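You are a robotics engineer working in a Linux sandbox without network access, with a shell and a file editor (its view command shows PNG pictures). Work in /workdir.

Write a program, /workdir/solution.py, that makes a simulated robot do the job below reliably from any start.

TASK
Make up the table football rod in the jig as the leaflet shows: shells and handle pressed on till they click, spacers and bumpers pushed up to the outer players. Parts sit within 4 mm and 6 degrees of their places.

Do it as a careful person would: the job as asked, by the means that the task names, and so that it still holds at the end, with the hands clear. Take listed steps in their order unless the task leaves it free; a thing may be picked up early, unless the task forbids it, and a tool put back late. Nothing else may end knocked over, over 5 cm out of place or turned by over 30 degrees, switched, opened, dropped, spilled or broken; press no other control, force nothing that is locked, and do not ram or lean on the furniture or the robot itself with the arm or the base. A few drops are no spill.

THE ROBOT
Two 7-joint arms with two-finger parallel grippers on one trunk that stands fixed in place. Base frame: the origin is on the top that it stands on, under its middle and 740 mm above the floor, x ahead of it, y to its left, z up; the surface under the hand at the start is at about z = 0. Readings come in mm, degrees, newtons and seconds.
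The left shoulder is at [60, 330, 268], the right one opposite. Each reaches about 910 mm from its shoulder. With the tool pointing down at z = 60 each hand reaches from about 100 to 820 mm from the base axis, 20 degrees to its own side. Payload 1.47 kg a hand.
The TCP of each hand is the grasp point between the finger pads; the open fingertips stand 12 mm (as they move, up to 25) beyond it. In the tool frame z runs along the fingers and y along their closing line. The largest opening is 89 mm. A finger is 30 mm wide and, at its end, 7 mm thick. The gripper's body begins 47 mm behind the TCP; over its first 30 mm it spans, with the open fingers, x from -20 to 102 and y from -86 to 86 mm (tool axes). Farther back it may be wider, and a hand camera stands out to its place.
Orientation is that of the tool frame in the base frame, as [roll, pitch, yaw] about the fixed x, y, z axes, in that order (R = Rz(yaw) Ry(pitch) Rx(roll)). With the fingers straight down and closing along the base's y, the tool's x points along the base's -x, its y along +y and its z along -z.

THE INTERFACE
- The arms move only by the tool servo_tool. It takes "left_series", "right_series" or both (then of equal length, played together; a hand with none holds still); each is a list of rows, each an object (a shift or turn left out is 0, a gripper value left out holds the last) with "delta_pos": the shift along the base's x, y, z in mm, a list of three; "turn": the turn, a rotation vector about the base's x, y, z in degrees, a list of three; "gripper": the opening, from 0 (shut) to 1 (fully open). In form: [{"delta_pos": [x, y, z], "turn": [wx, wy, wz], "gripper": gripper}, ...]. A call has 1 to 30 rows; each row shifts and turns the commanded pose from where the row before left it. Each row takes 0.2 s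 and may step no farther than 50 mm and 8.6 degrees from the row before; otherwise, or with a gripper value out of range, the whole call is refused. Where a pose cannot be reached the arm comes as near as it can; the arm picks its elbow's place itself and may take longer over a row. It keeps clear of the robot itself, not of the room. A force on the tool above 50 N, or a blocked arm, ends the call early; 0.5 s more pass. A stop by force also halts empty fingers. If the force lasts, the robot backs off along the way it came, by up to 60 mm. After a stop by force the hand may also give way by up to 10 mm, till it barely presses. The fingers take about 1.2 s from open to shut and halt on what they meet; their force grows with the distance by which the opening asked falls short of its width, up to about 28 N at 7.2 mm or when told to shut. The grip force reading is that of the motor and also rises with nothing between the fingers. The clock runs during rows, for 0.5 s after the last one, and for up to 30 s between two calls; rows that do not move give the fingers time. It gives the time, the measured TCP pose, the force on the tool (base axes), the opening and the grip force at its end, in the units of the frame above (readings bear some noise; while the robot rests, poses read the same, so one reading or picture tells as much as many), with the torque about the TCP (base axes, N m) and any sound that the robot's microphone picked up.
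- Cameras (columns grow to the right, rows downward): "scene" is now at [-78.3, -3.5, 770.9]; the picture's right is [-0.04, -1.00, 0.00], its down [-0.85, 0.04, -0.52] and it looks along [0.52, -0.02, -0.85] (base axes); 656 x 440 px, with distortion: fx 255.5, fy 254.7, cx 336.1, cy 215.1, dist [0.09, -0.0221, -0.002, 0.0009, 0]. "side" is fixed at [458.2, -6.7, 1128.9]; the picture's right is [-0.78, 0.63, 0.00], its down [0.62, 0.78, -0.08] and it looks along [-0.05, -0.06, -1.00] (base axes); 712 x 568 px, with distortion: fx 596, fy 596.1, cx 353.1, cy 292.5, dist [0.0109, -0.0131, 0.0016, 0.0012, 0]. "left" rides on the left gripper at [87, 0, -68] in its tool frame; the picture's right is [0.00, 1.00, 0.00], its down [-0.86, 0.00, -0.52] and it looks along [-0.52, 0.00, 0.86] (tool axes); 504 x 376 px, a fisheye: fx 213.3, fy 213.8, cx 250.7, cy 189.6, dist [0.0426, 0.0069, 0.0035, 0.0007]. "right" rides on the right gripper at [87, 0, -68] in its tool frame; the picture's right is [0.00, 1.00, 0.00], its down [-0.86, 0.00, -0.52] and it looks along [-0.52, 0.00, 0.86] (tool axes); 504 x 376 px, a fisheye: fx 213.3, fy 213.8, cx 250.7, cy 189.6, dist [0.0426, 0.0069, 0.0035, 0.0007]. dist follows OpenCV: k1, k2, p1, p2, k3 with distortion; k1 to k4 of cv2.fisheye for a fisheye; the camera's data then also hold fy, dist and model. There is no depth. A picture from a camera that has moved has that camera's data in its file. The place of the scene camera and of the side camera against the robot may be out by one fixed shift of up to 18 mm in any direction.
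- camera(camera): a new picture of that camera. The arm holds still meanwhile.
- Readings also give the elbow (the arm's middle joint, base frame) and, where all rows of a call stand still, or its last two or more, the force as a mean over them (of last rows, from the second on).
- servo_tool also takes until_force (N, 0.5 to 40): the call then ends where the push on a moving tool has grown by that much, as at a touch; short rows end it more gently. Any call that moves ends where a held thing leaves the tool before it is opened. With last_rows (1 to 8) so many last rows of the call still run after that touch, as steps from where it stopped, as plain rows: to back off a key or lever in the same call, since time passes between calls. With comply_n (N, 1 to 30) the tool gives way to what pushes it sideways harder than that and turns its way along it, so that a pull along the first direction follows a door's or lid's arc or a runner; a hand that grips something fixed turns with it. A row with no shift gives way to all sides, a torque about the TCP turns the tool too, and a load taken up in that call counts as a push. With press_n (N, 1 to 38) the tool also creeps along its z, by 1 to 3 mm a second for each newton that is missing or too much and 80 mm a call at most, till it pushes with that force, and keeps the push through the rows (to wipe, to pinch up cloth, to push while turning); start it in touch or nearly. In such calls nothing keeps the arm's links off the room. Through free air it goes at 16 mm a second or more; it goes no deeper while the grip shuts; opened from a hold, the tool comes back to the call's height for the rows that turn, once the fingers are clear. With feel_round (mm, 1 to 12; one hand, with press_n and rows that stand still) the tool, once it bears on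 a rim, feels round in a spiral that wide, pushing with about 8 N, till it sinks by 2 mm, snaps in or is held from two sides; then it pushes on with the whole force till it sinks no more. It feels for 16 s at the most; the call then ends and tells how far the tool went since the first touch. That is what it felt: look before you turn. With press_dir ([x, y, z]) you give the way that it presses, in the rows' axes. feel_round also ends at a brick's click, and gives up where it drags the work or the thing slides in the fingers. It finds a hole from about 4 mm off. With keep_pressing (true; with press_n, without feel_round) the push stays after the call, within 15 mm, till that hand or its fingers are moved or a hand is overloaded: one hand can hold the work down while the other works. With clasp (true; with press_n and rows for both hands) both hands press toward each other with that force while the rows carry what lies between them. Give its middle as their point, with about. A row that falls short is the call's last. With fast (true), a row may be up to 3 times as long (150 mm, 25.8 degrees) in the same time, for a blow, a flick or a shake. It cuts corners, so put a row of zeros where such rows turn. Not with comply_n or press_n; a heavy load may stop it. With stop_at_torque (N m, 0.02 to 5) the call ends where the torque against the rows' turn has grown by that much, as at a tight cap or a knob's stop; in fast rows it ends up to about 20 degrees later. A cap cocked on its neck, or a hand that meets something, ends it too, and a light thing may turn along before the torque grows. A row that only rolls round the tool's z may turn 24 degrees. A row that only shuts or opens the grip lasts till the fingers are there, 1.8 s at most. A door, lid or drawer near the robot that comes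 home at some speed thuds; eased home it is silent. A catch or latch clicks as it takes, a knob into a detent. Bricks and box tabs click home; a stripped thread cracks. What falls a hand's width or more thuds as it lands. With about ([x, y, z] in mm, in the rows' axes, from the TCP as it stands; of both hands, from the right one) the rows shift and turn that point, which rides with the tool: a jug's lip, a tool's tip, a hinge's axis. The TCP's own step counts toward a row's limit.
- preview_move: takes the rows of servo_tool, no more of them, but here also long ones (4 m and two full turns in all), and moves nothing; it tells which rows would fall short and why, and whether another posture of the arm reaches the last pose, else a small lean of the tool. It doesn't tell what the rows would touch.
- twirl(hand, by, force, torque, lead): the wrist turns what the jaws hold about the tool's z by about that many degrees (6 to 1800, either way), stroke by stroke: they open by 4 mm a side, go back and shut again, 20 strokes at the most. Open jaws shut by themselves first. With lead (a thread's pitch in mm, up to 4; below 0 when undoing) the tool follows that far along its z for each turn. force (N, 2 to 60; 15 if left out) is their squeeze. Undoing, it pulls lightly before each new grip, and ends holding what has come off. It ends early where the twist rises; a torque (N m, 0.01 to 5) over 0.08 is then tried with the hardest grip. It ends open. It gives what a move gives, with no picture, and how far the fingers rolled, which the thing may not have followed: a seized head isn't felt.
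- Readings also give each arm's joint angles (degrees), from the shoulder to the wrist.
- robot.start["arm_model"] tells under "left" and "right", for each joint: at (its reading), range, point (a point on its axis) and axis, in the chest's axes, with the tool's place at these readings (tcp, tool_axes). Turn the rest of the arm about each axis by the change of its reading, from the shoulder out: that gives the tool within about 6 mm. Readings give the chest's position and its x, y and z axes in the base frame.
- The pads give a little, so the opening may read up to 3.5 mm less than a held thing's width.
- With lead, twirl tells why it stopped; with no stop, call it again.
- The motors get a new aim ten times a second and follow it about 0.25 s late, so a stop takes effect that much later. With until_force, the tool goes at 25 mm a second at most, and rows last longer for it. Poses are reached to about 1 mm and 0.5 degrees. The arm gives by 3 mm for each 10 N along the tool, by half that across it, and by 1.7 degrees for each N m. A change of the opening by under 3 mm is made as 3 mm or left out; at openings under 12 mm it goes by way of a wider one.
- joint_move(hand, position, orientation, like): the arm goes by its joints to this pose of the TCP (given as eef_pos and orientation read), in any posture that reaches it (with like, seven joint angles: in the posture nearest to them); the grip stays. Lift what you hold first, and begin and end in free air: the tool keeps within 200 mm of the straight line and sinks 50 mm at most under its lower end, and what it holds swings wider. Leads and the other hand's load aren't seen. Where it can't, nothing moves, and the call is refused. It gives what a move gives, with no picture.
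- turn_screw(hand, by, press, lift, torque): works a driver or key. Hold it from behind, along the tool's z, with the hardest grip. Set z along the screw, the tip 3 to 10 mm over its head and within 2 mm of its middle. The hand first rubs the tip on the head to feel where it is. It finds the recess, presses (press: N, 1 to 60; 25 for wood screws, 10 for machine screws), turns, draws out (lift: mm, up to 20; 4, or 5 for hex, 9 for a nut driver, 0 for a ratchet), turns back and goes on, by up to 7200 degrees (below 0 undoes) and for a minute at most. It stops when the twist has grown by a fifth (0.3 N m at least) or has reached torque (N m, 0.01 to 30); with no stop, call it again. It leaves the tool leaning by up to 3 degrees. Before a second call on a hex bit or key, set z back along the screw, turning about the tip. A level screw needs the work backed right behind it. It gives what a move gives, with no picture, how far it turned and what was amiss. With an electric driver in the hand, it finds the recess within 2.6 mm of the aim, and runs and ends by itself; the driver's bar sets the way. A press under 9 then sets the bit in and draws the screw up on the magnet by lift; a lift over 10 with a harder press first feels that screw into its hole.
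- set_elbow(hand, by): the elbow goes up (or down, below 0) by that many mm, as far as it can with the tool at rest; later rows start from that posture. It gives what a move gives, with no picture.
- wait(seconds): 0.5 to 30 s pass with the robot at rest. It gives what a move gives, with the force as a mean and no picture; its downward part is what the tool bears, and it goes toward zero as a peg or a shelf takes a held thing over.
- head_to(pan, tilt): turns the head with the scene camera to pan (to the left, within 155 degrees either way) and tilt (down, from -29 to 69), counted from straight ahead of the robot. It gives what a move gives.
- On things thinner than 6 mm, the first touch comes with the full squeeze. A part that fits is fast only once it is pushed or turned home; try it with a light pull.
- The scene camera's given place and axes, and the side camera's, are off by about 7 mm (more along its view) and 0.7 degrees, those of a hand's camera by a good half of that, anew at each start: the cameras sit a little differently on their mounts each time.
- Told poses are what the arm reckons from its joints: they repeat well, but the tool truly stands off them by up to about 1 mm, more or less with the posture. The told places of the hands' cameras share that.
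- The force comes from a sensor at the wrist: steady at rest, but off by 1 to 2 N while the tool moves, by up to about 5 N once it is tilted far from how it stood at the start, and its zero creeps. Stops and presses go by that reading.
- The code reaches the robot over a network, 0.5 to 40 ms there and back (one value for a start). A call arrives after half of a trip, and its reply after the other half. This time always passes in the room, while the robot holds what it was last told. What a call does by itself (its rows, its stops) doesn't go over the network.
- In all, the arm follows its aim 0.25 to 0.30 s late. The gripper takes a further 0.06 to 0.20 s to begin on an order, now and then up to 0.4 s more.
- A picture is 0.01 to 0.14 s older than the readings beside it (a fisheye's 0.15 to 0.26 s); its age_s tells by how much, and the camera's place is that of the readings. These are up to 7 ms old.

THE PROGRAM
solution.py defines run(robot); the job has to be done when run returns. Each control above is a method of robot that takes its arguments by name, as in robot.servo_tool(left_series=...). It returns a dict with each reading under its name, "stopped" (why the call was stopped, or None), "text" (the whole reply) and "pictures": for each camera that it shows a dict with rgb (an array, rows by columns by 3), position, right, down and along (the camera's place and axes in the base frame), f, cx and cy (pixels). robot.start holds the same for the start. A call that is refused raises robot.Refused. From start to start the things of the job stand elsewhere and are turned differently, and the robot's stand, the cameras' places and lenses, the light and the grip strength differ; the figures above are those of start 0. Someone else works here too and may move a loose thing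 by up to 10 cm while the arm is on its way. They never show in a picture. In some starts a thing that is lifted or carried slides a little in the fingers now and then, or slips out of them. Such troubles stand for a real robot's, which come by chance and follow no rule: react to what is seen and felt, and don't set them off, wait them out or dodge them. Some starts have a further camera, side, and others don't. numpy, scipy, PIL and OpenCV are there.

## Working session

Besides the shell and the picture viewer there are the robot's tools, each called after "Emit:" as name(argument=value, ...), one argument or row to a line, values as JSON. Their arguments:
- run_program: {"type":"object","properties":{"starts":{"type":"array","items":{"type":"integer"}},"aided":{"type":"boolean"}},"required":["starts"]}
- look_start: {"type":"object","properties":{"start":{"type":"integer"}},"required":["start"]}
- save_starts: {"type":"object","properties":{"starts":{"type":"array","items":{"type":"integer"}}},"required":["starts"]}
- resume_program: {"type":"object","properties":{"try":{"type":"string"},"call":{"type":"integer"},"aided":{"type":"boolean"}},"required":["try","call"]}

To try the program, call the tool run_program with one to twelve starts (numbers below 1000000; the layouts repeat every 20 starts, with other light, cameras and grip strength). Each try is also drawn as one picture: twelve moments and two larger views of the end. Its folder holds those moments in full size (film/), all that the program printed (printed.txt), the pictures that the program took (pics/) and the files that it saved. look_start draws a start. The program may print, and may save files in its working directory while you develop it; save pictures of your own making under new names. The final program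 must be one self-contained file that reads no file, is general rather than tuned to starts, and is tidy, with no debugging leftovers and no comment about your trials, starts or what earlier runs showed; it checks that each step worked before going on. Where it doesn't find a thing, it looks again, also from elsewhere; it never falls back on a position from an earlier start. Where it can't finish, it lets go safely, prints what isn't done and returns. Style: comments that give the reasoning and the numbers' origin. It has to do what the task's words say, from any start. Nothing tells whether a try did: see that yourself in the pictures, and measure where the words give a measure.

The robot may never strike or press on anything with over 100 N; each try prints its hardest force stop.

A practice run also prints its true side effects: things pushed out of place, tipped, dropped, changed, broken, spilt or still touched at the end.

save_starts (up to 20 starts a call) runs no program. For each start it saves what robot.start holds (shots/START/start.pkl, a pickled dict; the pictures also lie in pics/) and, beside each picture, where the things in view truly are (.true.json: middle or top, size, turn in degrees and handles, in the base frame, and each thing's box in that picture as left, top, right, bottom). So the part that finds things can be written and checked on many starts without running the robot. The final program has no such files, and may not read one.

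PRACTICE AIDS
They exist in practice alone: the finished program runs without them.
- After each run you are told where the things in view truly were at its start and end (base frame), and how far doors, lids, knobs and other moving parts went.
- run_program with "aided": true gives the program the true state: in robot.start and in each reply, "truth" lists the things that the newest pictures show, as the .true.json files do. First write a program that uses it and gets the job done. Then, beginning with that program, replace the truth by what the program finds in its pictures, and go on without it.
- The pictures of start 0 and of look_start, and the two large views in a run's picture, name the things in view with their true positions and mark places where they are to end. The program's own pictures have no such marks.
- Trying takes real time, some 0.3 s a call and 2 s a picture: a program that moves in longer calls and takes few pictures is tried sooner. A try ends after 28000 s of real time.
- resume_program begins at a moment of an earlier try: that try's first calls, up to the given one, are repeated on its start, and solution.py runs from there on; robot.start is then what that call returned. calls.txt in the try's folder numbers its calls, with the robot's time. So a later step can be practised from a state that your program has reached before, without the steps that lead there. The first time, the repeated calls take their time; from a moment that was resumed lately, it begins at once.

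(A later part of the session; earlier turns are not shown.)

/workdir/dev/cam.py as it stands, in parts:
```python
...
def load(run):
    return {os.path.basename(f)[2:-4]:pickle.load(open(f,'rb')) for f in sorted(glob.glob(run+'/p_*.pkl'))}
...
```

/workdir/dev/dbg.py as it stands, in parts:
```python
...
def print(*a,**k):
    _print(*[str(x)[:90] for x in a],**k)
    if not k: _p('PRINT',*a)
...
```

View /workdir/start0/pics/000_side.png

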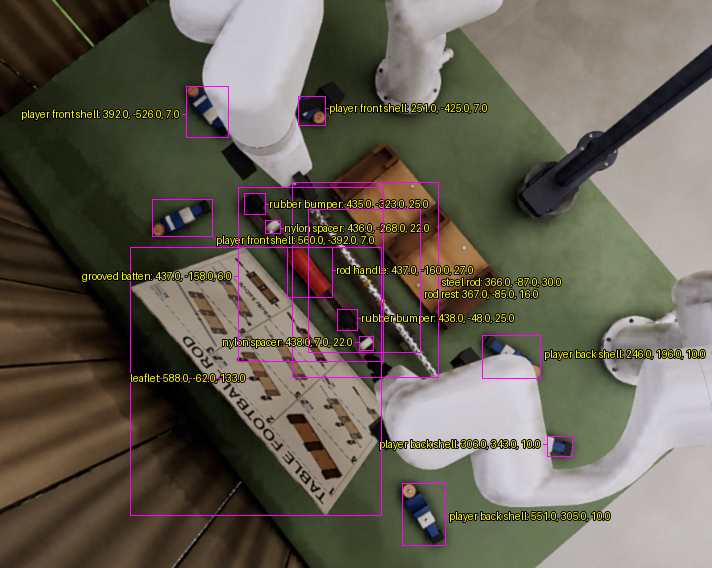

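```bash
cd /workdir; cat > lg.sh <<'E'
#!/bin/bash
# lg.sh run  -> filtered log
sed -E 's/stops so far: [0-9]+, the hardest at [0-9]+ N ?//' runs/$1/log.txt | grep -vE '! (servo_tool|joint_move|set_elbow|wait) *$' | grep -v '! joint_move [lr]' | sed -E 's/ +/ /g; s/\[ /[/g; s/ \]/]/g' | cut -c1-${2:-170}
E
chmod +x lg.sh; ./lg.sh 014_start1 | head -135
```

```text
c20 42s seen le[493. -130. 0.]/1 ba[409. -83. 0.]/-5 ro[320. -122. 0.]/-3 ba[416. 315. 0.]/140 fr[291. -334. 0.]/-174 ba[491. 223. 0.]/-15 fr[475. -460. 0.]/-157 fr[236. 
c75 129s seen le[488. -130. 0.]/1 ba[409. -85. 0.]/-4 ro[320. -120. 0.]/-2 fr[238. -627. 0.]/94 ba[491. 221. 0.]/-14 fr[293. -333. 0.]/-174 ba[415. 312. 0.]/141 fr[479. -
c78 147s TAKE left back shell cost 29 [490.7 220.6 0.] tw -14/0 -> [188.6 -240.1 23.4] tw -0/0
c82 153s fit locate back shell [22] [-0.4 -0.7 -0.4 0.1 -0.2 0.9] share 0.80 like 0.84 err [-0.1 -1.5 -0.9] -0.8 tilt 0
c84 156s feel l [-0. -0. -28.] 8 -> False went [0.3 0.6 -27.6] at [504.7 217.8 28.] F [-0.1 0.1 0.3] g 46.1
c86 158s fit sight back shell [23] [-1.4 -0.6 -0.9 0.1 0.5 -0.4] share 0.70 like 0.69 err [-1.3 0. -1.8] -0.2 tilt 0
c91 167s fit sight back shell [24] [-1.3 -0.5 -0.8 0.1 0.5 -0.4] share 0.83 like 0.72 err [-1.2 -0.1 -1.5] -0.3 tilt 0
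c93 170s feel l [0. 0. -16.] 3.5 -> True went [-0.5 -0.3 -5.] at [201.3 -240.6 58.9] F [-0.3 -0.2 0.5] g 32.0
c95 173s feel l [0. 0. -16.] 3.5 -> True went [0.6 0.3 -4.2] at [201.4 -240. 59.7] F [1.1 -0.1 0.9] g 32.0
c97 176s feel l [0. 0. -16.] 3.5 -> True went [0.3 -0.4 -5.7] at [203.1 -240.7 58.2] F [0.4 0.3 0.7] g 32.0
c99 179s feel l [0. 0. -16.] 3.5 -> True went [0.4 -0. -5.2] at [202.3 -239.3 58.7] F [0.5 -0.3 0.6] g 32.0
c101 182s feel l [0. 0. -16.] 3.5 -> True went [-0.4 -0.8 -3.5] at [200.2 -241.5 59.4] F [0. 0.3 1.1] g 32.0
c103 185s feel l [0. 0. -16.] 3.5 -> True went [0.2 -0. -4.5] at [200. -240.3 59.4] F [-0.5 0.1 1.2] g 32.0
c105 189s feel l [0. 0. -16.] 3.5 -> True went [0.5 -0.3 -11.6] at [204.3 -240.6 52.3] F [-0.1 0. 0.9] g 32.0
c108 192s fit confirm back shell [25] [1.9 -0.6 -0.3 -0. -0.2 -0.2] share 0.77 like 0.84 err [-0.5 -0.7 -1.4] -0.6 tilt 0
c112 204s ! preview_move right hand would fall short: row 9, 10 (row 9: the arm would meet the other arm; short by 
c113 204s ! preview_move right hand would fall short: row 10 (row 10: the arm would meet the other arm; short by 4.
c114 204s ! preview_move right hand would fall short: row 10 (row 10: the arm would meet the other arm; short by 82
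c115 204s ! preview_move right hand would fall short: row 9 (row 9: the arm would meet the other arm; short by 4.0 
c117 204s TAKE right back shell cost 48 [133.9 164.1 0.] tw -147/12 -> [189.6 -90.1 23.4] tw 180/12
c121 214s fit locate back shell [26] [2. -1.5 -0.6 -0. -0. -0.9] share 0.88 like 0.97 err [-0.2 -1.6 -1.1] -0.4 tilt 0
c123 216s feel r [-0. -0. -28.] 8 -> False went [0.3 0.8 -28.5] at [139. 168.5 29.5] F [0.4 -1. 0.2] g 45.4
c125 218s fit sight back shell [27] [2.3 0.1 -1.3 0. -0.7 -0.1] share 0.86 like 0.92 err [0.8 0.4 -2.4] -0.4 tilt 0
c130 225s fit sight back shell [28] [2.2 -0.1 -1.1 0.1 -1.3 -0.2] share 0.91 like 0.90 err [0.6 -0.6 -2.] -0.4 tilt 0
c132 228s feel r [0. 0. -16.] 3.5 -> True went [0.2 0.3 -5.6] at [199. -90. 60.3] F [0.7 -1. -0.3] g 32.0
c134 232s feel r [0. 0. -16.] 3.5 -> True went [0.3 -0.5 -11.6] at [198.1 -90.8 54.3] F [0.5 -1.1 0.6] g 32.0
c137 235s fit confirm back shell [29] [-1.3 -0.3 1.4 -0.2 0.1 -0.1] share 0.85 like 0.97 err [-1.9 -0.4 0.2] -0.3 tilt 0
c141 242s TAKE left back shell cost 25 [415.1 312.3 0.] tw 141/0 -> [190.5 59.9 23.4] tw -0/0
c146 251s fit locate back shell [30] [0.4 0.5 -0.4 0. -0. 1.1] share 0.97 like 0.95 err [-0.6 1.4 -0.9] 0.1 tilt 0
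c148 254s feel l [-0. -0. -28.] 8 -> False went [0.4 0. -28.1] at [404.6 323.4 27.5] F [-0.3 -0.2 0.7] g 46.4
c150 256s fit sight back shell [31] [-2.4 -0.5 -2. 0.1 0.8 -0.6] share 0.96 like 0.87 err [0.7 -0.3 -2.9] -0.5 tilt 0
c151 257s ! servo_tool stopped in row 5 (left hand): the held thing left the tool; the commanded pose is now the 
c151 257s PRINT Looking again: stopped in row 5 (left hand): the held thing left the tool; the commanded p
c173 294s seen le[489. -129. 0.]/1 ba[409. -84. 0.]/-4 ro[320. -121. 0.]/-2 fr[238. -627. 0.]/94 fr[478. -462. 0.]/-164 ba[411. 315. 0.]/138 fr[293. -334. 0.]/-174 ro[320
c176 307s TAKE left back shell cost 24 [410.7 314.8 0.] tw 138/0 -> [190.5 59.9 23.4] tw -0/0
c181 317s fit locate back shell [38] [-0.4 0.5 -0.6 0. -0.2 1.3] share 0.94 like 0.94 err [-0.1 0.7 -1.1] -0.1 tilt 0
c183 320s feel l [-0. -0. -28.] 8 -> False went [0.3 -0.1 -27.8] at [401.5 326.2 27.7] F [-0.2 -0.2 0.6] g 45.1
c185 322s fit sight back shell [39] [-2.2 -0.6 -1.7 0.2 1. -0.4] share 0.96 like 0.90 err [1. 0. -2.8] -0.5 tilt 0
c186 323s ! servo_tool stopped in row 5 (left hand): the held thing left the tool; the commanded pose is now the 
c186 323s PRINT Looking again: stopped in row 5 (left hand): the held thing left the tool; the commanded p
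c208 359s seen le[488. -129. 0.]/1 ba[409. -84. 0.]/-4 ro[320. -121. 0.]/-2 fr[238. -628. 0.]/94 fr[292. -334. 0.]/-174 fr[477. -464. 0.]/-164 ba[412. 315. 0.]/136 ro[319
c211 371s TAKE left back shell cost 24 [412. 315.4 0.] tw 136/0 -> [190.5 59.9 23.4] tw -0/0
c216 380s fit locate back shell [46] [-0.5 1. -0.4 0. -0.1 1.1] share 0.97 like 0.97 err [-0.9 0.8 -0.9] -0.2 tilt 0
c218 384s feel l [-0. -0. -28.] 8 -> False went [1.2 0.1 -28.1] at [402.8 327.8 27.6] F [-0.6 -0.1 0.3] g 45.1
c220 385s fit sight back shell [47] [-2.9 -0.6 -1.7 0.2 0.9 -0.3] share 0.97 like 0.88 err [1.1 -1. -2.5] -0.5 tilt 0
c224 393s fit sight back shell [48] [-2.3 -0.6 -1. 0.1 0.7 -0.4] share 0.81 like 0.67 err [-0.2 -0.5 -1.6] -0.3 tilt 0
c226 396s feel l [0. 0. -16.] 3.5 -> True went [0. -0.5 -5.6] at [202.7 59.3 57.8] F [0.6 0.1 1.] g 32.0
c228 399s feel l [0. 0. -16.] 3.5 -> True went [0.2 0.1 -4.7] at [201.9 59.9 58.7] F [0.1 0.1 0.4] g 32.0
c230 403s feel l [0. 0. -16.] 3.5 -> True went [-0.3 0.3 -11.8] at [203.4 60.1 51.6] F [-0.5 -0.2 0.4] g 32.0
c233 406s fit confirm back shell [49] [-0.5 -0.2 -0.4 0. 0. -0.2] share 0.78 like 0.80 err [-0.1 -0.3 -1.5] -0.6 tilt 0
c237 418s TAKE right front shell cost 33 [237.7 -628.1 0.] tw 94/0 -> [257.3 172.2 0.] tw 90/0
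c242 426s fit locate front shell [50] [-2.1 1. -0.5 0. -0.5 0.3] share 0.95 like 0.98 err [-0.6 0.9 -0.3] 0.1 tilt 0
c244 429s feel r [-0. -0. -28.] 8 -> False went [-0.6 -0.2 -27.6] at [234.8 -615.5 28.] F [0.8 -0.4 0.] g 45.4
c246 431s fit sight front shell [51] [-0.4 -0. -0.6 0. -0.2 0.] share 0.93 like 0.88 err [-0.5 0.4 -0.9] 0.2 tilt 0
c249 440s ! set_elbow right hand out of reach, approached as far as the arm can: row 1
c249 440s ! set_elbow right
c251 444s feel r [-0. -0. -30.] 4 -> True went [0.1 0.6 -24.4] at [257.6 185.8 28.9] F [0.8 -0.5 1.1] g 32.0
c255 448s TAKE right rod cost 14 [319. -91.5 30.] tw 88/0 -> [204.6 -90.2 37.4] tw 90/0
c260 462s fit locate rod [52] [0.6 -0.6 -0.3 0. -0.1 0.1] share 0.70 like 0.74 err [0.3 0.4 -0.3] 0.1 tilt 90
c262 465s feel r [-0. -0. -28.] 8 -> False went [-0.1 -0.5 -27.9] at [318.7 -137.6 41.9] F [0.8 -0.3 0.1] g 28.5
c264 466s fit sight rod [53] [-2.5 -0.2 -2.6 -0. 2.6 -0.4] share 0.70 like 0.61 err [0.1 -2.1 -1.5] -0.3 tilt 90
c268 471s fit sight rod [54] [-3. -0.2 -4.7 0. 2.8 0.1] share 0.86 like 0.60 err [0.2 -2.4 -3.2] 0.7 tilt 90
c270 477s feel r [0. 0. -24.] 6 -> True went [0.3 -0.1 -22.] at [204.1 -136.4 49.5] F [1.7 -0.6 -3.1] g 13.4
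c273 480s fit confirm rod [55] [0.2 -0.6 -2.8 -0. -0.4 0.] share 0.63 like 0.76 err [-0.1 -0.6 -3.6] -0.2 tilt 90
c275 480s TAKE right front shell cost 26 [291.8 -333.8 0.] tw 6/0 -> [190.5 59.9 37.4] tw 180/0
c279 490s fit locate front shell [56] [1.4 1.3 -0.4 -0. 0.1 1.5] share 0.85 like 1.00 err [0.2 -0.1 -0.2] -0.4 tilt 0
c281 493s feel r [-0. -0. -28.] 8 -> False went [0.2 0. -28.4] at [313.2 -332.7 27.3] F [0.4 -0.6 0.] g 40.0
c283 495s fit sight front shell [57] [2.1 0.1 -1.3 0. -0.8 -0.] share 0.90 like 0.92 err [-1.7 -0.3 -1.5] -0.4 tilt 0
c287 503s fit sight front shell [58] [1.8 0.1 -1.3 -0.1 -1.2 -0.] share 0.91 like 0.93 err [0.5 -0. -2.3] -0.4 tilt 0
c289 506s feel r [0. 0. -16.] 3.5 -> True went [0.2 0.4 -8.7] at [169. 60.5 68.3] F [0.9 -0.8 -0.1] g 25.9
c291 510s feel r [0. 0. -16.] 3.5 -> True went [0.3 0.1 -10.6] at [168.1 60.2 66.4] F [0.5 -0.9 0.5] g 25.9
c296 523s ! servo_tool heard: snap
c296 523s feel r [-0. -0. -25.] 38 -> True went [0.3 0.5 -10.1] at [205.3 60.2 75.8] F [1.1 -1.2 1.] g 0.0
c299 525s fit confirm front shell [59] [-2.3 0.5 1.4 0.1 2.4 0.2] share 0.92 like 0.91 err [-2. -0.7 1.] -0.1 tilt 0
c301 525s TAKE right front shell cost 30 [477.5 -463.6 0.] tw -164/0 -> [189.6 -90.1 37.4] tw -0/0
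c306 541s fit locate front shell [60] [-2.2 0.5 -0.6 -0. -0.5 0.5] share 0.93 like 0.99 err [-0.9 0.3 -0.4] 0.1 tilt 0
c308 544s feel r [-0. -0. -28.] 8 -> False went [-0.2 0.1 -28.7] at [498.3 -457.8 26.6] F [0.8 -0.5 0.2] g 40.0
c310 545s fit sight front shell [61] [-0.9 -0. -0.9 -0. -0.3 0.2] share 0.73 like 0.92 err [-0.1 -0.2 -1.3] 0.3 tilt 0
c314 553s fit sight front shell [62] [-0.3 -0. -4. 0. 0.9 -0.] share 0.71 like 0.79 err [-0.4 -0.3 -2.2] -0.1 tilt 5
c316 557s feel r [0. 0. -16.] 3.5 -> True went [0.8 -0.1 -6.6] at [168. -90.1 72.8] F [1.7 -0.7 0.2] g 25.9
c318 559s feel r [0. 0. -16.] 3.5 -> True went [0.2 -0.1 -4.8] at [166.4 -90.1 74.6] F [0.9 -0.8 0.7] g 25.9
c320 563s feel r [0. 0. -16.] 3.5 -> True went [-0.4 -0.3 -6.5] at [167.8 -90.3 72.9] F [0.9 -0.6 0.2] g 25.9
c322 565s feel r [0. 0. -16.] 3.5 -> True went [0.1 0.2 -5.1] at [167.3 -88.8 74.3] F [1.1 -1. 0.3] g 25.9
c324 569s feel r [0. 0. -16.] 3.5 -> True went [0.1 0.4 -6.4] at [167.3 -90.6 73.] F [0.7 -0.6 0.1] g 25.9
c326 572s feel r [0. 0. -16.] 3.5 -> True went [-0.3 -0.3 -5.2] at [164.9 -90.3 74.2] F [0.8 -0.6 0.3] g 25.9
c328 575s feel r [0. 0. -16.] 3.5 -> True went [-0. -0.1 -7.5] at [169.2 -90.1 71.9] F [0.5 -0.8 -0.3] g 25.9
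c330 579s feel r [0. 0. -16.] 3.5 -> True went [0.4 -0.2 -10.4] at [168.6 -89.2 69.] F [0.6 -1.1 1.1] g 25.9
c335 591s ! servo_tool heard: snap
c335 591s feel r [-0. -0. -25.] 38 -> True went [-0.3 0.2 -9.6] at [204.1 -90.1 76.3] F [0.8 -1.4 1.8] g 0.0
c338 593s fit confirm front shell [63] [1.5 0.3 -0.3 -0.1 -3.2 0.2] share 0.88 like 0.74 err [0.6 -0.9 -0.7] -0.0 tilt 0
c341 599s TAKE left front shell cost 25 [257.3 172.2 0.] tw 90/0 -> [188.6 -240.1 37.4] tw -0/0
c346 606s fit locate front shell [64] [-0.9 -1.1 -0.7 0. -0.4 1.3] share 0.95 like 1.00 err [0.8 -0.2 -0.5] -0.4 tilt 0
c348 609s feel l [-0. -0. -28.] 8 -> False went [0.1 0.1 -27.7] at [257.8 151.7 27.6] F [-0.4 -0.1 0.1] g 39.7
c350 611s fit sight front shell [65] [-1.1 -0.7 -1.3 0.1 0. 0.1] share 0.90 like 0.93 err [0.5 -1.3 -1.8] -0.3 tilt 0
c355 618s fit sight front shell [66] [-1.6 -0.7 -10. 0.1 7.6 -0.2] share 0.81 like 0.78 err [-0.5 -0.4 -1.2] -0.9 tilt 8
c357 622s feel l [0. 0. -16.] 3.5 -> True went [0.6 0.6 -8.7] at [164. -239.5 74.9] F [0.7 0.4 -0.1] g 25.9
c359 626s feel l [0. 0. -16.] 3.5 -> True went [-0.6 -0.6 -7.] at [161.8 -240.7 76.6] F [-0.3 0.3 0.8] g 25.9
c361 630s feel l [0. 0. -16.] 3.5 -> True went [0. 0.1 -10.8] at [164.4 -240. 72.8] F [-0.2 0.1 0.6] g 25.9
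c366 642s ! servo_tool heard: snap
c366 642s feel l [-0. -0. -25.] 38 -> False went [0.6 -1.8 -9.5] at [204.2 -242. 76.4] F [-3.4 13.5 27.3] g 0.0
c369 644s fit confirm front shell [67] [0.3 -1.4 -1. -0.1 -0.9 0.4] share 0.92 like 0.74 err [-1.2 -1.5 -1.4] 0.0 tilt 0
c371 644s TAKE left spacer cost 23 [422.9 80.2 22.5] tw -94/0 -> [205.6 81.8 37.4] tw -90/0
c375 654s fit locate spacer [68] [-0.3 0.9 -0. 0. -0. -0.] share 0.66 like 1.00 err [-1.1 -1.6 0.5] -0.5 tilt 90
c377 656s feel l [-0. -0. -28.] 8 -> False went [0.4 -0.9 -28.6] at [422.2 90. 38.5] F [0.3 0.6 0.4] g 38.7
c379 658s fit sight spacer [69] [-1.7 -0.1 -1.4 0. 1.9 0.] share 0.54 like 0.48 err [0.2 0.1 -1.] 89.6 tilt 90
c383 664s fit sight spacer [70] [-2.3 -0. -1.6 0. 3.5 0.] share 0.39 like 0.51 err [0. 1.1 -1.4] -75.6 tilt 90
c385 668s feel l [-0.1 -22. 0.] 5 -> True went [0.2 -15.4 0.1] at [206.4 156.2 54.] F [-0.6 -0.1 0.7] g 25.0
c387 672s feel l [-0.1 -22. 0.] 5 -> True went [-0.1 -13.1 -0.9] at [206.1 158.5 51.] F [0. 1. 0.1] g 25.0
c389 676s feel l [-0.1 -22. 0.] 5 -> False went [0.2 -22. 0.2] at [206.4 149.6 56.1] F [-0.2 0.8 -1.3] g 25.0
c390 681s feel l [-0.4 -61. 0.] 6 -> True went [0.1 -58.4 -0.1] at [206.1 91.2 55.8] F [-0.6 0.4 -1.1] g 25.0
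c393 684s fit confirm spacer [71] [0.9 -0.7 -1.1 -0. -0. -0.8] share 0.40 like 0.89 err [-1.1 -1.1 -0.7] 88.9 tilt 90
c397 689s TAKE right spacer cost 38 [401.3 -192.9 22.5] tw 86/0 -> [203.5 -262.2 37.4] tw 90/15
c401 696s fit locate spacer [72] [-3.7 0.2 -0. -0. 0. -0.] share 1.00 like 0.88 err [-0.5 -0.2 0.5] -89.4 tilt 90
c403 699s feel r [-0. -0. -28.] 8 -> False went [-0.5 0.6 -27.] at [399.1 -204. 40.1] F [0.6 -0.3 0.1] g 38.7
c405 701s fit sight spacer [73] [-1.5 -0. -1.6 -0. 0.4 -0.] share 1.00 like 0.65 err [-0.1 -1.6 -1.1] -89.4 tilt 90
c410 708s fit sight spacer [74] [-2.3 0.1 -2.5 -0. 2.6 -0.] share 0.62 like 0.62 err [-1.5 -1.1 -1.8] -89.7 tilt 90
c412 712s feel r [0.1 22. 0.] 5 -> False went [-0. 22.3 0.] at [207.4 -394.9 54.5] F [1. -0.4 -0.1] g 25.0
c414 722s feel r [0.8 126. 0.] 6 -> True went [0.1 124.2 0.1] at [207.7 -271. 54.6] F [1.1 -1.1 -0.3] g 25.0
c417 725s fit confirm spacer [75] [2. 0.9 -0.5 0. -0.1 -0.3] share 0.44 like 0.87 err [-1.1 0.7 -0.1] 89.5 tilt 90
c420 732s TAKE left bumper cost 24 [416. 23.9 25.] tw -94/0 -> [205.7 100.8 37.4] tw -90/0
c424 738s fit locate bumper [76] [8. 0.7 -0.3 -0. 0. 0.1] share 0.87 like 0.82 err [-1. -0.9 -0.3] -89.3 tilt 90
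c426 741s feel l [-0. -0. -28.] 8 -> False went [-0.2 0.2 -28.] at [416.1 29.3 38.7] F [-0.5 -0.1 0.2] g 43.5
c428 743s fit sight bumper [77] [2.2 -0.1 0.4 -0. -0.5 0.] share 0.63 like 0.61 err [-0.8 -3.1 0.1] 84.7 tilt 90
c432 748s fit sight bumper [78] [-5.8 -0.1 -4.7 -0. -1.9 0.] share 0.81 like 0.60 err [0.1 5.2 -4.9] 82.6 tilt 90
c434 753s feel l [-0.1 -22. 0.] 5 -> True went [-0.6 -14.6 0.1] at [205.5 157.5 51.4] F [-0.3 0.2 0.1] g 29.1
c436 756s feel l [-0.1 -22. 0.] 5 -> True went [0.2 -13.8 0.5] at [206.3 158.3 49.8] F [-0.1 0.4 0.4] g 29.4
c438 760s feel l [-0.1 -22. 0.] 5 -> True went [-1.3 -15.1 -0.7] at [204.8 157. 52.6] F [-0.3 0.2 -0.8] g 29.4
c440 764s feel l [-0.1 -22. 0.] 5 -> True went [0.7 -13.1 0.5] at [208.8 159. 51.8] F [-0.2 1. 0.5] g 29.4
c442 768s feel l [-0.1 -22. 0.] 5 -> False went [0.6 -22.2 -0.1] at [204.7 149.9 51.2] F [0. 0.2 -0.2] g 29.4
c443 773s feel l [-0.3 -49. 0.] 6 -> True went [0. -46.5 -0.6] at [204. 103.6 50.7] F [0.4 1.4 0.2] g 29.4
c446 776s fit confirm bumper [79] [0.4 -2.1 -2.8 0. -0.5 0.4] share 0.73 like 0.92 err [-0.4 0.4 -2.4] -90.0 tilt 90
c449 780s TAKE right bumper cost 37 [396.4 -248.8 25.] tw 86/0 -> [203.4 -281.2 37.4] tw 90/15
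c453 786s fit locate bumper [80] [-5.5 1.3 -0.2 -0. 0. -0.] share 0.66 like 0.79 err [-0.1 -0.7 -0.2] 89.5 tilt 90
c455 789s feel r [-0. -0. -28.] 8 -> False went [0.5 0.1 -28.4] at [396.1 -252.6 38.4] F [0.6 -0.6 0.1] g 43.5
c457 790s fit sight bumper [81] [-2.8 0.1 -3.5 0. -2.1 -0.] share 0.81 like 0.62 err [-1. -3.5 -3.8] -89.5 tilt 90
```

```bash
cd /workdir; ./lg.sh 014_start1 | sed -n 136,160p;  for s in 2 3 10; do echo == $s; ./lg.sh 014_start$s | grep -A12 -m1 'TAKE.*handle'; done; sed -n 492,502p runs/014_start1/calls.txt | cut -c1-300
```

```text
c461 796s fit sight bumper [82] [-4.8 0. -4.7 0. -2.2 -0.] share 0.73 like 0.62 err [-2. -4.6 -4.8] 88.9 tilt 90
c463 800s feel r [0.1 22. 0.] 5 -> True went [1.3 14.5 0.2] at [207.7 -402.7 50.6] F [0.7 0. -0.4] g 29.1
c465 804s feel r [0.1 22. 0.] 5 -> True went [0.3 12.8 -0.3] at [206.2 -404.4 48.2] F [0.5 -1.5 -1.2] g 29.4
c467 807s feel r [0.1 22. 0.] 5 -> True went [-0.6 12.9 -0.2] at [206.3 -404.3 52.2] F [0.5 -1.2 -0.5] g 29.4
c469 811s feel r [0.1 22. 0.] 5 -> True went [0.6 12.8 0.1] at [205.1 -404.4 51.] F [0.8 -1.9 -1.1] g 29.4
c471 816s feel r [0.1 22. 0.] 5 -> False went [-0.6 22.5 0.1] at [207.8 -394.7 50.] F [0.9 -0.1 0.] g 29.4
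c473 825s feel r [0.7 114. 0.] 6 -> True went [-0.8 110.9 0.1] at [207.7 -284.3 50.] F [1.3 -1.6 -0.5] g 29.4
c476 828s fit confirm bumper [83] [1. 0.2 -2.6 0. -0.8 0.2] share 0.71 like 0.97 err [-1.5 -0.2 -2.2] 90.0 tilt 90
c478 828s TAKE right handle cost 41 [406.7 -85.5 27.] tw 86/0 -> [202.7 -392.7 37.4] tw 90/15
c482 833s fit locate handle [84] [-4.2 0.4 -0.2 0. -0.1 1.7] share 0.60 like 0.85 err [-0.5 -1.3 -0.2] 3.0 tilt 89
c484 836s feel r [-0. -0. -28.] 8 -> False went [-0. -0.1 -28.4] at [407.5 -87.4 39.3] F [0.7 -0.5 0.1] g 46.4
c486 838s fit sight handle [85] [-2.7 -0.4 -5.9 -0. 2.2 -1.] share 0.94 like 0.68 err [0.1 -4. -6.1] -0.9 tilt 89
c491 846s fit sight handle [86] [-3.1 -0.2 -6.7 -0. 2.6 -1.2] share 0.95 like 0.72 err [-2.2 -3.5 -6.5] 82.5 tilt 88
c493 850s feel r [0.1 22. 0.] 5 -> False went [-0.3 22.7 -0.2] at [206. -425.1 49.7] F [0.8 0. -0.2] g 32.6
c494 854s feel r [0.2 37. 0.] 16 -> False went [1. 34.5 0.1] at [207.4 -391.3 50.] F [1.1 -13.1 -1.] g 32.6
c499 869s ! servo_tool heard: snap
c500 871s ! servo_tool stopped in row 9 (right hand): the force on the tool passed its limit at 54 N (the reading
c500 871s PRINT Looking again: stopped in row 9 (right hand): the force on the tool passed its limit at 54
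c524 909s seen le[489. -128. 0.]/1 ba[407. -83. 0.]/-4 ro[319. -121. 0.]/-2 ha[202. -392. 17.]/88
c524 909s PRINT Looking again: no hand can bring the handle to its place.
c544 944s seen le[491. -135. 0.]/1 ba[407. -83. 0.]/-4 ro[319. -121. 0.]/-2 ha[202. -394. 17.]/90
c544 944s PRINT Looking again: no hand can bring the handle to its place.
c566 984s seen le[492. -135. 0.]/1 ba[408. -83. 0.]/-4 ro[319. -121. 0.]/-2 ha[202. -392. 17.]/89
c566 984s PRINT Looking again: no hand can bring the handle to its place.
c587 1020s seen le[489. -128. 0.]/1 ba[408. -83. 0.]/-4 ro[320. -121. 0.]/-2 ha[202. -393. 17.]/91
== 2
c665 1150s TAKE right handle cost 45 [424.3 -43.6 27.] tw 90/0 -> [205.1 -342.9 38.] tw 90/15
c669 1155s fit locate handle [111] [-3.7 -0.9 -0.2 0. -0.1 1.5] share 0.62 like 0.84 err [-0.2 -1.2 -0.2] 1.6 tilt 89
c671 1158s feel r [-0. -0. -28.] 8 -> False went [-0.4 0.1 -27.7] at [425.4 -45.2 40.] F [0. 0. 0.3] g 46.8
c673 1160s fit sight handle [112] [-1.4 -0.3 -3.8 -0. 0.5 -0.8] share 0.84 like 0.67 err [-0.2 -2.6 -4.] 8.8 tilt 89
c677 1167s fit sight handle [113] [-2. -0.2 -4.8 -0. 1.1 -1.] share 0.90 like 0.70 err [-1.1 -2.9 -4.5] 83.6 tilt 88
c679 1170s feel r [-0. 22. 0.] 5 -> True went [1.2 10.8 -0.1] at [210.1 -386.5 50.7] F [-0.2 -1.1 0.1] g 32.8
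c681 1174s feel r [-0. 22. 0.] 5 -> True went [-0.4 10.7 0.4] at [207.9 -386.6 49.3] F [0. -0.4 -0.1] g 32.8
c683 1177s feel r [-0. 22. 0.] 5 -> True went [-0.1 11. 0.2] at [209.3 -386.3 53.] F [-0.1 -0.8 -0.2] g 32.8
c685 1182s feel r [-0. 22. 0.] 5 -> False went [-0.1 23. -0.5] at [206.8 -374.3 50.8] F [-0.1 0. -0.2] g 32.8
c686 1185s feel r [-0. 37. 0.] 16 -> True went [-0.2 32.9 -0.6] at [206.7 -342.4 50.7] F [-0.3 -4.5 -1.2] g 32.8
c691 1200s ! servo_tool heard: snap
c692 1201s ! servo_tool stopped in row 6 (right hand): the force on the tool passed its limit at 53 N (the reading
c692 1201s PRINT Looking again: stopped in row 6 (right hand): the force on the tool passed its limit at 53
== 3
c408 703s TAKE right handle cost 41 [476.5 -0.5 27.] tw 80/0 -> [256.8 -292.6 38.4] tw 90/15
c412 709s fit locate handle [82] [-3.4 -0.3 -0.3 0. -0.2 1.] share 0.64 like 0.86 err [-0.4 -1.4 -0.3] 0.6 tilt 89
c414 712s feel r [-0. -0. -28.] 8 -> False went [0.4 0.4 -27.9] at [480. -3.1 39.7] F [0. 0.4 -0.8] g 46.4
c416 714s fit sight handle [83] [-2.3 -0.6 -5.1 -0. 1.8 -1.4] share 0.97 like 0.68 err [-0.7 -3.8 -5.3] -12.8 tilt 89
c420 720s fit sight handle [84] [-2.6 -0.5 -5.3 -0. 1.9 -1.] share 0.93 like 0.72 err [-0.9 -3.9 -4.6] 83.2 tilt 88
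c422 725s feel r [-0.1 22. 0.] 5 -> False went [-0.6 22.2 0.1] at [256.3 -325.1 50.9] F [0.5 -0.6 -0.8] g 32.8
c423 728s feel r [-0.2 37. 0.] 16 -> True went [-0.4 32.6 -0.4] at [256.3 -292.7 50.4] F [0.5 -4.2 -1.8] g 32.8
c428 743s ! servo_tool heard: snap
c429 745s ! servo_tool stopped in row 6 (right hand): the force on the tool passed its limit at 53 N (the reading
c429 745s PRINT Looking again: stopped in row 6 (right hand): the force on the tool passed its limit at 53
c452 781s seen le[552. 3. 0.]/1 ba[480. 2. 0.]/-9 ro[385. -30. 0.]/-1 ha[253. -292. 17.]/90
c455 791s TAKE right handle cost 145 [253.4 -292.1 17.] tw 90/0 -> [256.8 -292.6 38.4] tw 90/15
c460 799s fit locate handle [91] [-4.2 -0.4 0.2 -0. -0. -0.4] share 0.47 like 0.77 err [1.4 -7.3 -20.8] -87.5 tilt 90
== 10
c470 828s TAKE right handle cost 38 [403.2 -148.8 27.] tw 92/0 -> [206.1 -392.4 38.] tw 90/15
c474 834s fit locate handle [91] [-3.3 0.5 -0.3 0. -0.1 1.] share 0.65 like 0.90 err [-0. -0.8 -0.3] 4.7 tilt 89
c476 837s feel r [-0. -0. -28.] 8 -> False went [0.1 -0.1 -28.4] at [405.1 -149.9 39.2] F [0. -0.3 -0.4] g 46.4
c478 839s fit sight handle [92] [-2.6 -0.5 -4.7 -0. 2.4 -0.7] share 1.00 like 0.68 err [0.8 -3.3 -5.] -0.0 tilt 89
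c483 846s fit sight handle [93] [-3. -0.3 -5.6 -0. 2.7 -0.8] share 0.95 like 0.72 err [-1.3 -4. -5.3] 83.8 tilt 88
c485 850s feel r [-0.1 22. 0.] 5 -> True went [0.9 13.1 -0.1] at [209.7 -434.1 50.2] F [-0.1 0.1 -1.] g 32.6
c487 854s feel r [-0.1 22. 0.] 5 -> True went [0.2 13.3 0.8] at [208.4 -433.9 49.2] F [0.1 0. -1.] g 32.6
c489 858s feel r [-0.1 22. 0.] 5 -> True went [-0.3 11.1 0.] at [209. -436.1 52.3] F [0. -1.8 -1.1] g 32.6
c491 862s feel r [-0.1 22. 0.] 5 -> False went [-0.4 22.2 -0.9] at [206.4 -425. 49.9] F [-0.3 0. -1.4] g 32.6
c492 866s feel r [-0.1 37. 0.] 16 -> True went [0.6 33. -0.] at [207.3 -392.2 50.8] F [0. -3.1 -2.2] g 32.6
c498 882s ! servo_tool heard: snap stopped in row 9 (right hand): the force on the tool passed its limit at 55 N (the reading
c498 882s PRINT Looking again: stopped in row 9 (right hand): the force on the tool passed its limit at 55
c522 920s seen le[453. -149. 0.]/-2 ba[403. -147. 0.]/2 ro[333. -157. 0.]/2 ha[202. -393. 17.]/93
492 846.8 s servo_tool
493 850.3 s servo_tool
494 853.5 s servo_tool
495 855.9 s servo_tool
496 857.4 s servo_tool
497 859.3 s servo_tool
498 862.5 s servo_tool
499 869.0 s servo_tool
500 871.3 s servo_tool
501 872.0 s servo_tool
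502 872.8 s servo_tool
```

```bash
cd /workdir; for d in runs/01[0-4]_*; do r=$(basename $d); [ -f $d/log.txt ] && ./lg.sh $r 120 | grep -B2 'left the tool' | grep -v PRINT | awk -v r=$r '/left the tool/{print r, prev, "||", $1,$2,$7,$8} {prev=$1" "$2" "$3" "$4" "$5" "$6}'; done; echo; for d in runs/014_*; do r=$(basename $d); ./lg.sh $r 200 | grep 'fit sight' | grep -vE 'tilt (0|90|89)$' | sed "s/^/$r /" | cut -c5-170; done
```

```text
012_start15 c88 184s feel r [-0. -0. || c90 188s row 5
014_start1 c150 256s fit sight back shell || c151 257s row 5
014_start1 c185 322s fit sight back shell || c186 323s row 5
014_start10 c125 240s fit sight back shell || c127 244s row 6
014_start12 c544 882s fit sight front shell || c546 887s row 11
014_start15 c100 176s fit sight back shell || c102 180s stopped in
014_start15 c169 285s fit sight back shell || c170 286s row 5
014_start15 c547 655s fit sight front shell || c548 656s row 5
014_start3 c131 229s fit sight back shell || c133 234s row 13
014_start3 c168 294s fit sight back shell || c169 295s row 5
014_start3 c552 944s feel r [-0. -0. || c554 949s thud, thud
014_start9 c86 160s fit sight back shell || c87 161s row 5
014_start9 c144 258s fit sight back shell || c145 260s row 5

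start1 c314 553s fit sight front shell [62] [-0.3 -0. -4. 0. 0.9 -0.] share 0.71 like 0.79 err [-0.4 -0.3 -2.2] -0.1 tilt 5
start1 c355 618s fit sight front shell [66] [-1.6 -0.7 -10. 0.1 7.6 -0.2] share 0.81 like 0.78 err [-0.5 -0.4 -1.2] -0.9 tilt 8
start1 c491 846s fit sight handle [86] [-3.1 -0.2 -6.7 -0. 2.6 -1.2] share 0.95 like 0.72 err [-2.2 -3.5 -6.5] 82.5 tilt 88
start10 c163 314s fit sight back shell [40] [-0.4 -0.2 -0.1 -0.1 -0.3 0.2] share 0.85 like 0.94 err [0.1 -0.2 -0.9] 0.5 tilt 1
start10 c483 846s fit sight handle [93] [-3. -0.3 -5.6 -0. 2.7 -0.8] share 0.95 like 0.72 err [-1.3 -4. -5.3] 83.8 tilt 88
start11 c257 447s fit sight front shell [55] [-0.1 -0.3 -0.7 0. -0.9 0.] share 0.82 like 0.90 err [0. -0.6 -0.8] 0.3 tilt 1
start12 c145 250s fit sight back shell [32] [0.4 -0.2 1.5 0. -0. -0.2] share 0.81 like 0.65 err [0.2 -0.8 1.1] 0.3 tilt 1
start12 c406 674s fit sight front shell [69] [-0.7 0. -0.9 0. 6.7 0.3] share 0.75 like 0.61 err [-0.3 0.1 2.4] 0.3 tilt 7
start12 c585 956s fit sight front shell [95] [-0.4 0.1 -0.5 0. 3.9 0.2] share 0.76 like 0.62 err [-0.9 -0.1 1.9] 0.4 tilt 4
start14 c114 193s fit sight back shell [26] [-1.1 -0.1 -4. -0. -2.7 -0.2] share 0.84 like 0.76 err [-0.4 -0.1 -3.] 0.1 tilt 3
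start15 c259 424s fit sight back shell [50] [0.1 -0. -1.4 -0. -2.6 -0.2] share 0.79 like 0.71 err [-0.1 -0.1 0.4] -0.7 tilt 3
start15 c468 530s fit sight front shell [58] [1.3 0. -3. -0.1 3. 0.1] share 0.85 like 0.77 err [2.2 0.1 -0.9] 0.1 tilt 4
start2 c229 403s fit sight front shell [49] [-1.1 0.4 -2.6 0.1 2.7 0.1] share 0.76 like 0.67 err [-1.1 0.7 -1.2] -0.1 tilt 4
start2 c253 447s fit sight front shell [53] [-0.4 0.5 -1.3 -0. -1.7 0.5] share 0.75 like 0.78 err [-0.5 0.4 -1.9] -0.2 tilt 1
start2 c281 496s fit sight front shell [57] [-0.6 0.1 -2.4 -0.1 2.5 0.1] share 0.77 like 0.76 err [-0.8 -0.3 -0.5] 0.1 tilt 4
start2 c677 1167s fit sight handle [113] [-2. -0.2 -4.8 -0. 1.1 -1.] share 0.90 like 0.70 err [-1.1 -2.9 -4.5] 83.6 tilt 88
start3 c301 516s fit sight front shell [64] [-1.8 -0.2 -1.8 0.1 1.8 -0.] share 0.70 like 0.72 err [-1.7 -1.1 -0.8] -0.3 tilt 2
start3 c420 720s fit sight handle [84] [-2.6 -0.5 -5.3 -0. 1.9 -1.] share 0.93 like 0.72 err [-0.9 -3.9 -4.6] 83.2 tilt 88
start9 c241 419s fit sight front shell [56] [0.6 -0. -1.2 0.1 1.2 0.1] share 0.89 like 0.94 err [1.1 0.8 -0.7] 0.4 tilt 2
start9 c281 490s fit sight front shell [60] [0.5 0.1 -0.7 -0. 0.6 0.2] share 0.66 like 0.82 err [1.4 0.8 -1.4] 0.2 tilt 1
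start9 c352 605s fit sight front shell [69] [0.4 0.1 -3.3 -0. -1.3 0.3] share 0.73 like 0.89 err [0.6 0.4 -2.4] 0.6 tilt 3
```

```bash
cd /workdir; ./lg.sh 014_start5 200 | grep -vE 'preview|fit (locate|sight)' | awk '/TAKE|PRINT|!|confirm/' | head -60
```

```text
c84 147s TAKE left back shell cost 18 [254.2 360.3 0.] tw -40/0 -> [290.9 378.9 0.] tw 90/0
c90 161s PRINT Looking again: the fingers met something on the way down to the back shell.
c115 212s TAKE left back shell cost 24 [291.7 237. 0.] tw 31/0 -> [188.2 -240.5 23.8] tw -1/0
c146 259s fit confirm back shell [32] [1.5 -0. -0.5 -0.1 0.1 -0.3] share 0.79 like 0.84 err [-0.2 -0.5 -1.2] -1.0 tilt 0
c150 269s TAKE right back shell cost 22 [161.9 150.1 0.] tw -8/0 -> [190.1 -90.5 23.8] tw -1/0
c153 278s ! set_elbow right hand out of reach, approached as far as the arm can: row 1
c153 278s ! set_elbow right
c162 289s ! set_elbow right hand out of reach, approached as far as the arm can: row 1
c162 289s ! set_elbow right
c169 298s fit confirm back shell [36] [-0.2 0.4 -0.8 0.2 0.2 -0.3] share 0.77 like 0.84 err [-0.3 0.5 -1.1] -0.5 tilt 0
c173 306s TAKE left back shell cost 24 [299.5 331. 0.] tw 139/0 -> [192. 59.5 23.8] tw -1/0
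c201 350s fit confirm back shell [40] [0.5 -0.1 1. 0. -0.5 -0.5] share 0.77 like 0.83 err [1.4 -0.6 0.3] -1.2 tilt 0
c205 359s TAKE right rod cost 15 [326.3 -78.6 30.] tw 91/0 -> [205.1 -90.7 37.8] tw 89/0
c223 386s fit confirm rod [44] [-0.4 0.6 -2.8 0. -1.7 0.1] share 0.73 like 0.76 err [0.2 0.2 -3.6] -0.1 tilt 90
c225 386s TAKE right front shell cost 33 [444.6 -502.4 0.] tw -126/0 -> [192. 59.5 37.8] tw -1/0
c246 431s ! servo_tool heard: snap
c249 434s fit confirm front shell [48] [-0. 1. -0.1 0.1 -0.5 -0.] share 0.90 like 0.71 err [-0.7 0.2 0.2] -0.3 tilt 0
c251 434s TAKE right front shell cost 27 [222.3 -523. 0.] tw -28/0 -> [190.1 -90.5 37.8] tw 179/0
c271 475s ! servo_tool heard: snap stopped in row 22 (right hand): the force on the tool passed its limit at 122 N (the readi
c271 475s PRINT Looking again: stopped in row 22 (right hand): the force on the tool passed its limit at 1
c296 520s TAKE right front shell cost 20 [310.4 -361.4 0.] tw -55/0 -> [190.1 -90.5 37.8] tw -1/0
c325 555s ! servo_tool stopped in row 3 (right hand): the force on the tool passed its limit at 50 N (the reading
c325 555s PRINT Looking again: stopped in row 3 (right hand): the force on the tool passed its limit at 50
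c356 613s TAKE right front shell cost 20 [310.5 -362. 0.] tw -54/0 -> [190.1 -90.5 37.8] tw -1/0
c395 658s PRINT Looking again: the front shell does not drop into its seat.
c426 716s TAKE right front shell cost 20 [310.9 -362. 0.] tw -55/0 -> [190.1 -90.5 37.8] tw -1/0
c465 760s PRINT Looking again: the front shell does not drop into its seat.
c496 818s TAKE right front shell cost 20 [310.3 -362.1 0.] tw -55/0 -> [190.1 -90.5 37.8] tw -1/0
c535 862s PRINT Looking again: the front shell does not drop into its seat.
c565 918s TAKE right front shell cost 20 [310. -362.4 0.] tw -56/0 -> [190.1 -90.5 37.8] tw -1/0
c604 964s PRINT Looking again: the front shell does not drop into its seat.
c635 1022s TAKE right front shell cost 20 [309.2 -363.5 0.] tw -56/0 -> [190.1 -90.5 37.8] tw -1/0
c674 1067s PRINT Looking again: the front shell does not drop into its seat.
```

```bash
cd /workdir; ./lg.sh 014_start5 260 | awk '/^c22[5-9]|^c2[3-7][0-9]/' | grep -v seen | head -34; grep -n -B1 -A1 '^27[01] ' runs/014_start5/calls.txt; for s in 9 17 12; do echo == $s; ./lg.sh 014_start$s 200 | grep -E '\] (38|40) ->|snap|confirm front'; done
```

```text
c225 386s TAKE right front shell cost 33 [444.6 -502.4 0.] tw -126/0 -> [192. 59.5 37.8] tw -1/0
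c229 399s fit locate front shell [45] [-1.6 2.2 -0.4 -0. -0.4 0.2] share 0.88 like 0.97 err [-0.4 0.7 -0.2] -0.2 tilt 0
c231 402s feel r [-0. -0. -28.] 8 -> False went [0.2 0.2 -28.2] at [457.7 -484.7 27.3] F [-0.3 -0.2 0.3] g 40.0
c233 404s fit sight front shell [46] [-0.4 -0.1 -0.6 0. -0.3 0.2] share 0.72 like 0.85 err [-0.3 1.2 -0.8] -0.1 tilt 0
c237 411s fit sight front shell [47] [-0.5 -0.2 -1.2 0. -0.7 0.1] share 0.81 like 0.73 err [-0.7 0.1 -0.9] -0.1 tilt 0
c239 415s feel r [0. 0. -16.] 3.5 -> True went [0.2 0.7 -8.4] at [169.4 61. 69.4] F [-0.5 0.1 0.] g 25.9
c241 419s feel r [0. 0. -16.] 3.5 -> True went [0.1 -0.1 -11.2] at [168.3 60.2 66.6] F [0. 0.1 1.1] g 25.9
c246 431s ! servo_tool heard: snap
c246 431s feel r [-0. -0. -25.] 38 -> True went [0.2 0.3 -10.2] at [205.6 60.4 76.4] F [-0.9 -0.8 2.9] g 0.0
c249 434s fit confirm front shell [48] [-0. 1. -0.1 0.1 -0.5 -0.] share 0.90 like 0.71 err [-0.7 0.2 0.2] -0.3 tilt 0
c251 434s TAKE right front shell cost 27 [222.3 -523. 0.] tw -28/0 -> [190.1 -90.5 37.8] tw 179/0
c256 444s fit locate front shell [49] [0.8 -0.3 -0.1 -0. 0.1 2.6] share 0.81 like 0.92 err [0.4 0.1 0.1] -0.2 tilt 0
c258 447s feel r [-0. -0. -28.] 8 -> False went [0. -0.9 -27.9] at [241.7 -536. 28.1] F [-0.1 0. 0.6] g 40.0
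c260 449s fit sight front shell [50] [-3.4 0.4 3.1 -0.1 1.1 -1.1] share 0.70 like 0.67 err [3.7 -2.4 3.2] -0.4 tilt 0
c264 458s fit sight front shell [51] [2.7 0. -1.4 -0. -1.1 -0.5] share 0.93 like 0.93 err [1.2 0.5 -1.9] 0.2 tilt 0
c266 463s feel r [0. 0. -16.] 3.5 -> True went [0.6 0.1 -11.] at [164.3 -89. 72.8] F [0.5 0. 0.5] g 25.9
c271 475s ! servo_tool heard: snap stopped in row 22 (right hand): the force on the tool passed its limit at 122 N (the readi
c271 475s PRINT Looking again: stopped in row 22 (right hand): the force on the tool passed its limit at 1
269-269 467.7 s servo_tool
270:270 469.9 s servo_tool
271:271 474.7 s servo_tool
272-272 475.5 s servo_tool
== 9
c260 456s ! servo_tool heard: snap
c260 456s feel r [-0. -0. -25.] 38 -> True went [1. 0.9 -8.4] at [256. 11.7 77.8] F [-0.3 -0.3 2.4] g 0.0
c263 459s fit confirm front shell [57] [1.4 -1.3 10. 0.2 -7.2 -0.2] share 0.90 like 0.83 err [0.5 0.4 -1.1] -1.0 tilt 11
c367 635s ! servo_tool heard: snap
c367 635s feel r [-0. -0. -25.] 38 -> True went [1.7 0.7 -8.9] at [257.4 -138.5 77.3] F [-0.1 -0.2 0.5] g 0.0
c370 637s fit confirm front shell [70] [3.1 0.1 0.9 0.4 -3.4 -0.1] share 0.96 like 0.74 err [2.3 -0.3 0.9] 0.2 tilt 0
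c393 672s feel r [-0. -0. -25.] 38 -> True went [1.6 0.1 -5.1] at [263.1 -289.1 80.6] F [0.5 -0.4 2.3] g 0.0
c395 677s feel r [-0. -0. -25.] 40 -> True went [1. 0.4 -4.] at [261.1 -289.1 80.3] F [-0.5 -0.3 4.1] g 0.0
c397 679s PRINT Looking again: the right front shell has not snapped home.
== 17
c299 512s ! servo_tool heard: snap hardest press of base, trunk or arm so far: 53 N stops so far: 6
c299 512s feel l [-0. -0. -25.] 38 -> True went [0.4 0.2 -7.2] at [259.9 360.2 79.] F [0.2 0.4 0.1] g 0.0
c302 514s fit confirm front shell [68] [2.2 -0.3 -0.1 -0. -1. 0.1] share 0.96 like 0.87 err [0.4 -0.4 0.3] 0.3 tilt 0
c324 553s feel r [-0. -0. -25.] 38 -> False went [0.4 1.7 -8.7] at [256.1 211.2 77.7] F [-4.7 -12.8 27.] g 0.0
c326 559s feel r [-0. -0. -25.] 40 -> False went [0.2 1. -8.9] at [255.9 210.5 77.5] F [-4.5 -13.1 27.3] g 0.0
c328 561s PRINT Looking again: the middle front shell has not snapped home.
== 12
c218 379s feel r [-0. -0. -25.] 38 -> False went [2. 4.6 -8.9] at [257. 164.2 81.3] F [-2.1 -3.5 24.7] g 0.0
c220 385s feel r [-0. -0. -25.] 40 -> False went [2. 6.6 -9.1] at [257. 166.2 81.1] F [-0.8 -0.5 22.8] g 0.0
c222 387s PRINT Looking again: the left front shell has not snapped home.
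```

```bash
cd /workdir; grep '^c271' runs/014_start5/log.txt | cut -c1-500; cat > dev/tr.py <<'E'
# tr.py run from to [filter] : true places in the saved views
import pickle,sys,numpy as np
np.set_printoptions(precision=1,suppress=True)
r,a,b=sys.argv[1],int(sys.argv[2]),int(sys.argv[3]); flt=sys.argv[4:] 
last={}
for n in range(a,b+1):
    try: d=pickle.load(open(f'/workdir/runs/{r}/v_{n:03d}.pkl','rb'))
    except FileNotFoundError: break
    o=[]
    for t in d['truth'] or []:
        if flt and not any(f in t['name'] for f in flt): continue
        s='%s%s/%.0f/t%s'%(t['name'].replace('player ','').replace(' shell',''),str(np.array(t['centre'])).replace('  ',' '),t['yaw'],t['tilt'])
        k=(t['name'],tuple(np.round(np.array(t['centre'])/0.7)),t['tilt'])
        if k not in last: o.append(s); last[k]=1
    if o: print(n,'c%d'%d['call'],d['hand'][0],*o)
E
python3 dev/tr.py 014_start5 48 70 shell steel; python3 -c "
import pickle; d=pickle.load(open('runs/014_start5/v_052.pkl','rb')); print(d['truth'][0])"
```

```text
c271 475s       ! servo_tool heard: snap stops so far: 1, the hardest at 122 N stopped in row 22 (right hand): the force on the tool passed its limit at 122 N (the readi
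c271 475s PRINT Looking again: stopped in row 22 (right hand): the force on the tool passed its limit at 1
48 c249 r back[190. -90. 34.]/-90/t0 back[191. 61. 34.]/-90/t0 back[ 190. -240.  34.]/-90/t0 steel rod[ 205. -123.  38.]/0/t90 front[ 311. -362.  7.]/-144/t0 front[191. 61. 45.]/-90/t0
49 c256 r front[ 223. -525.  7.]/61/t0
50 c260 r front[ 222. -525.  7.]/60/t0
51 c264 r front[191. -91. 68.]/-91/t0
52 c278 r back[190. -91. 34.]/-90/t0 steel rod[ 205. -122.  38.]/0/t90 front[190. -91. 45.]/-90/t0
59 c304 r front[ 310. -362.  7.]/-144/t0
60 c309 r front[191. -90. 68.]/-90/t0
61 c337 r back[191. -91. 34.]/-90/t0 back[190. 60. 34.]/-90/t0 steel rod[ 205. -124.  38.]/0/t90 front[ 310. -363.  7.]/-144/t0 front[190. 60. 45.]/-90/t0
68 c364 r front[ 311. -363.  7.]/-144/t0
69 c369 r front[191. -90. 67.]/-90/t0
70 c407 r back[191. -90. 34.]/-90/t0 back[191. 60. 34.]/-90/t0 front[191. 60. 45.]/-90/t0 front[191. -90. 45.]/-90/t0
{'name': 'player back shell', 'centre': [190.0, -91.0, 34.0], 'size': [32.0, 114.0, 19.0], 'yaw': -90.0, 'tilt': 0, 'foot_top_z': [24.0, 43.0]}
```

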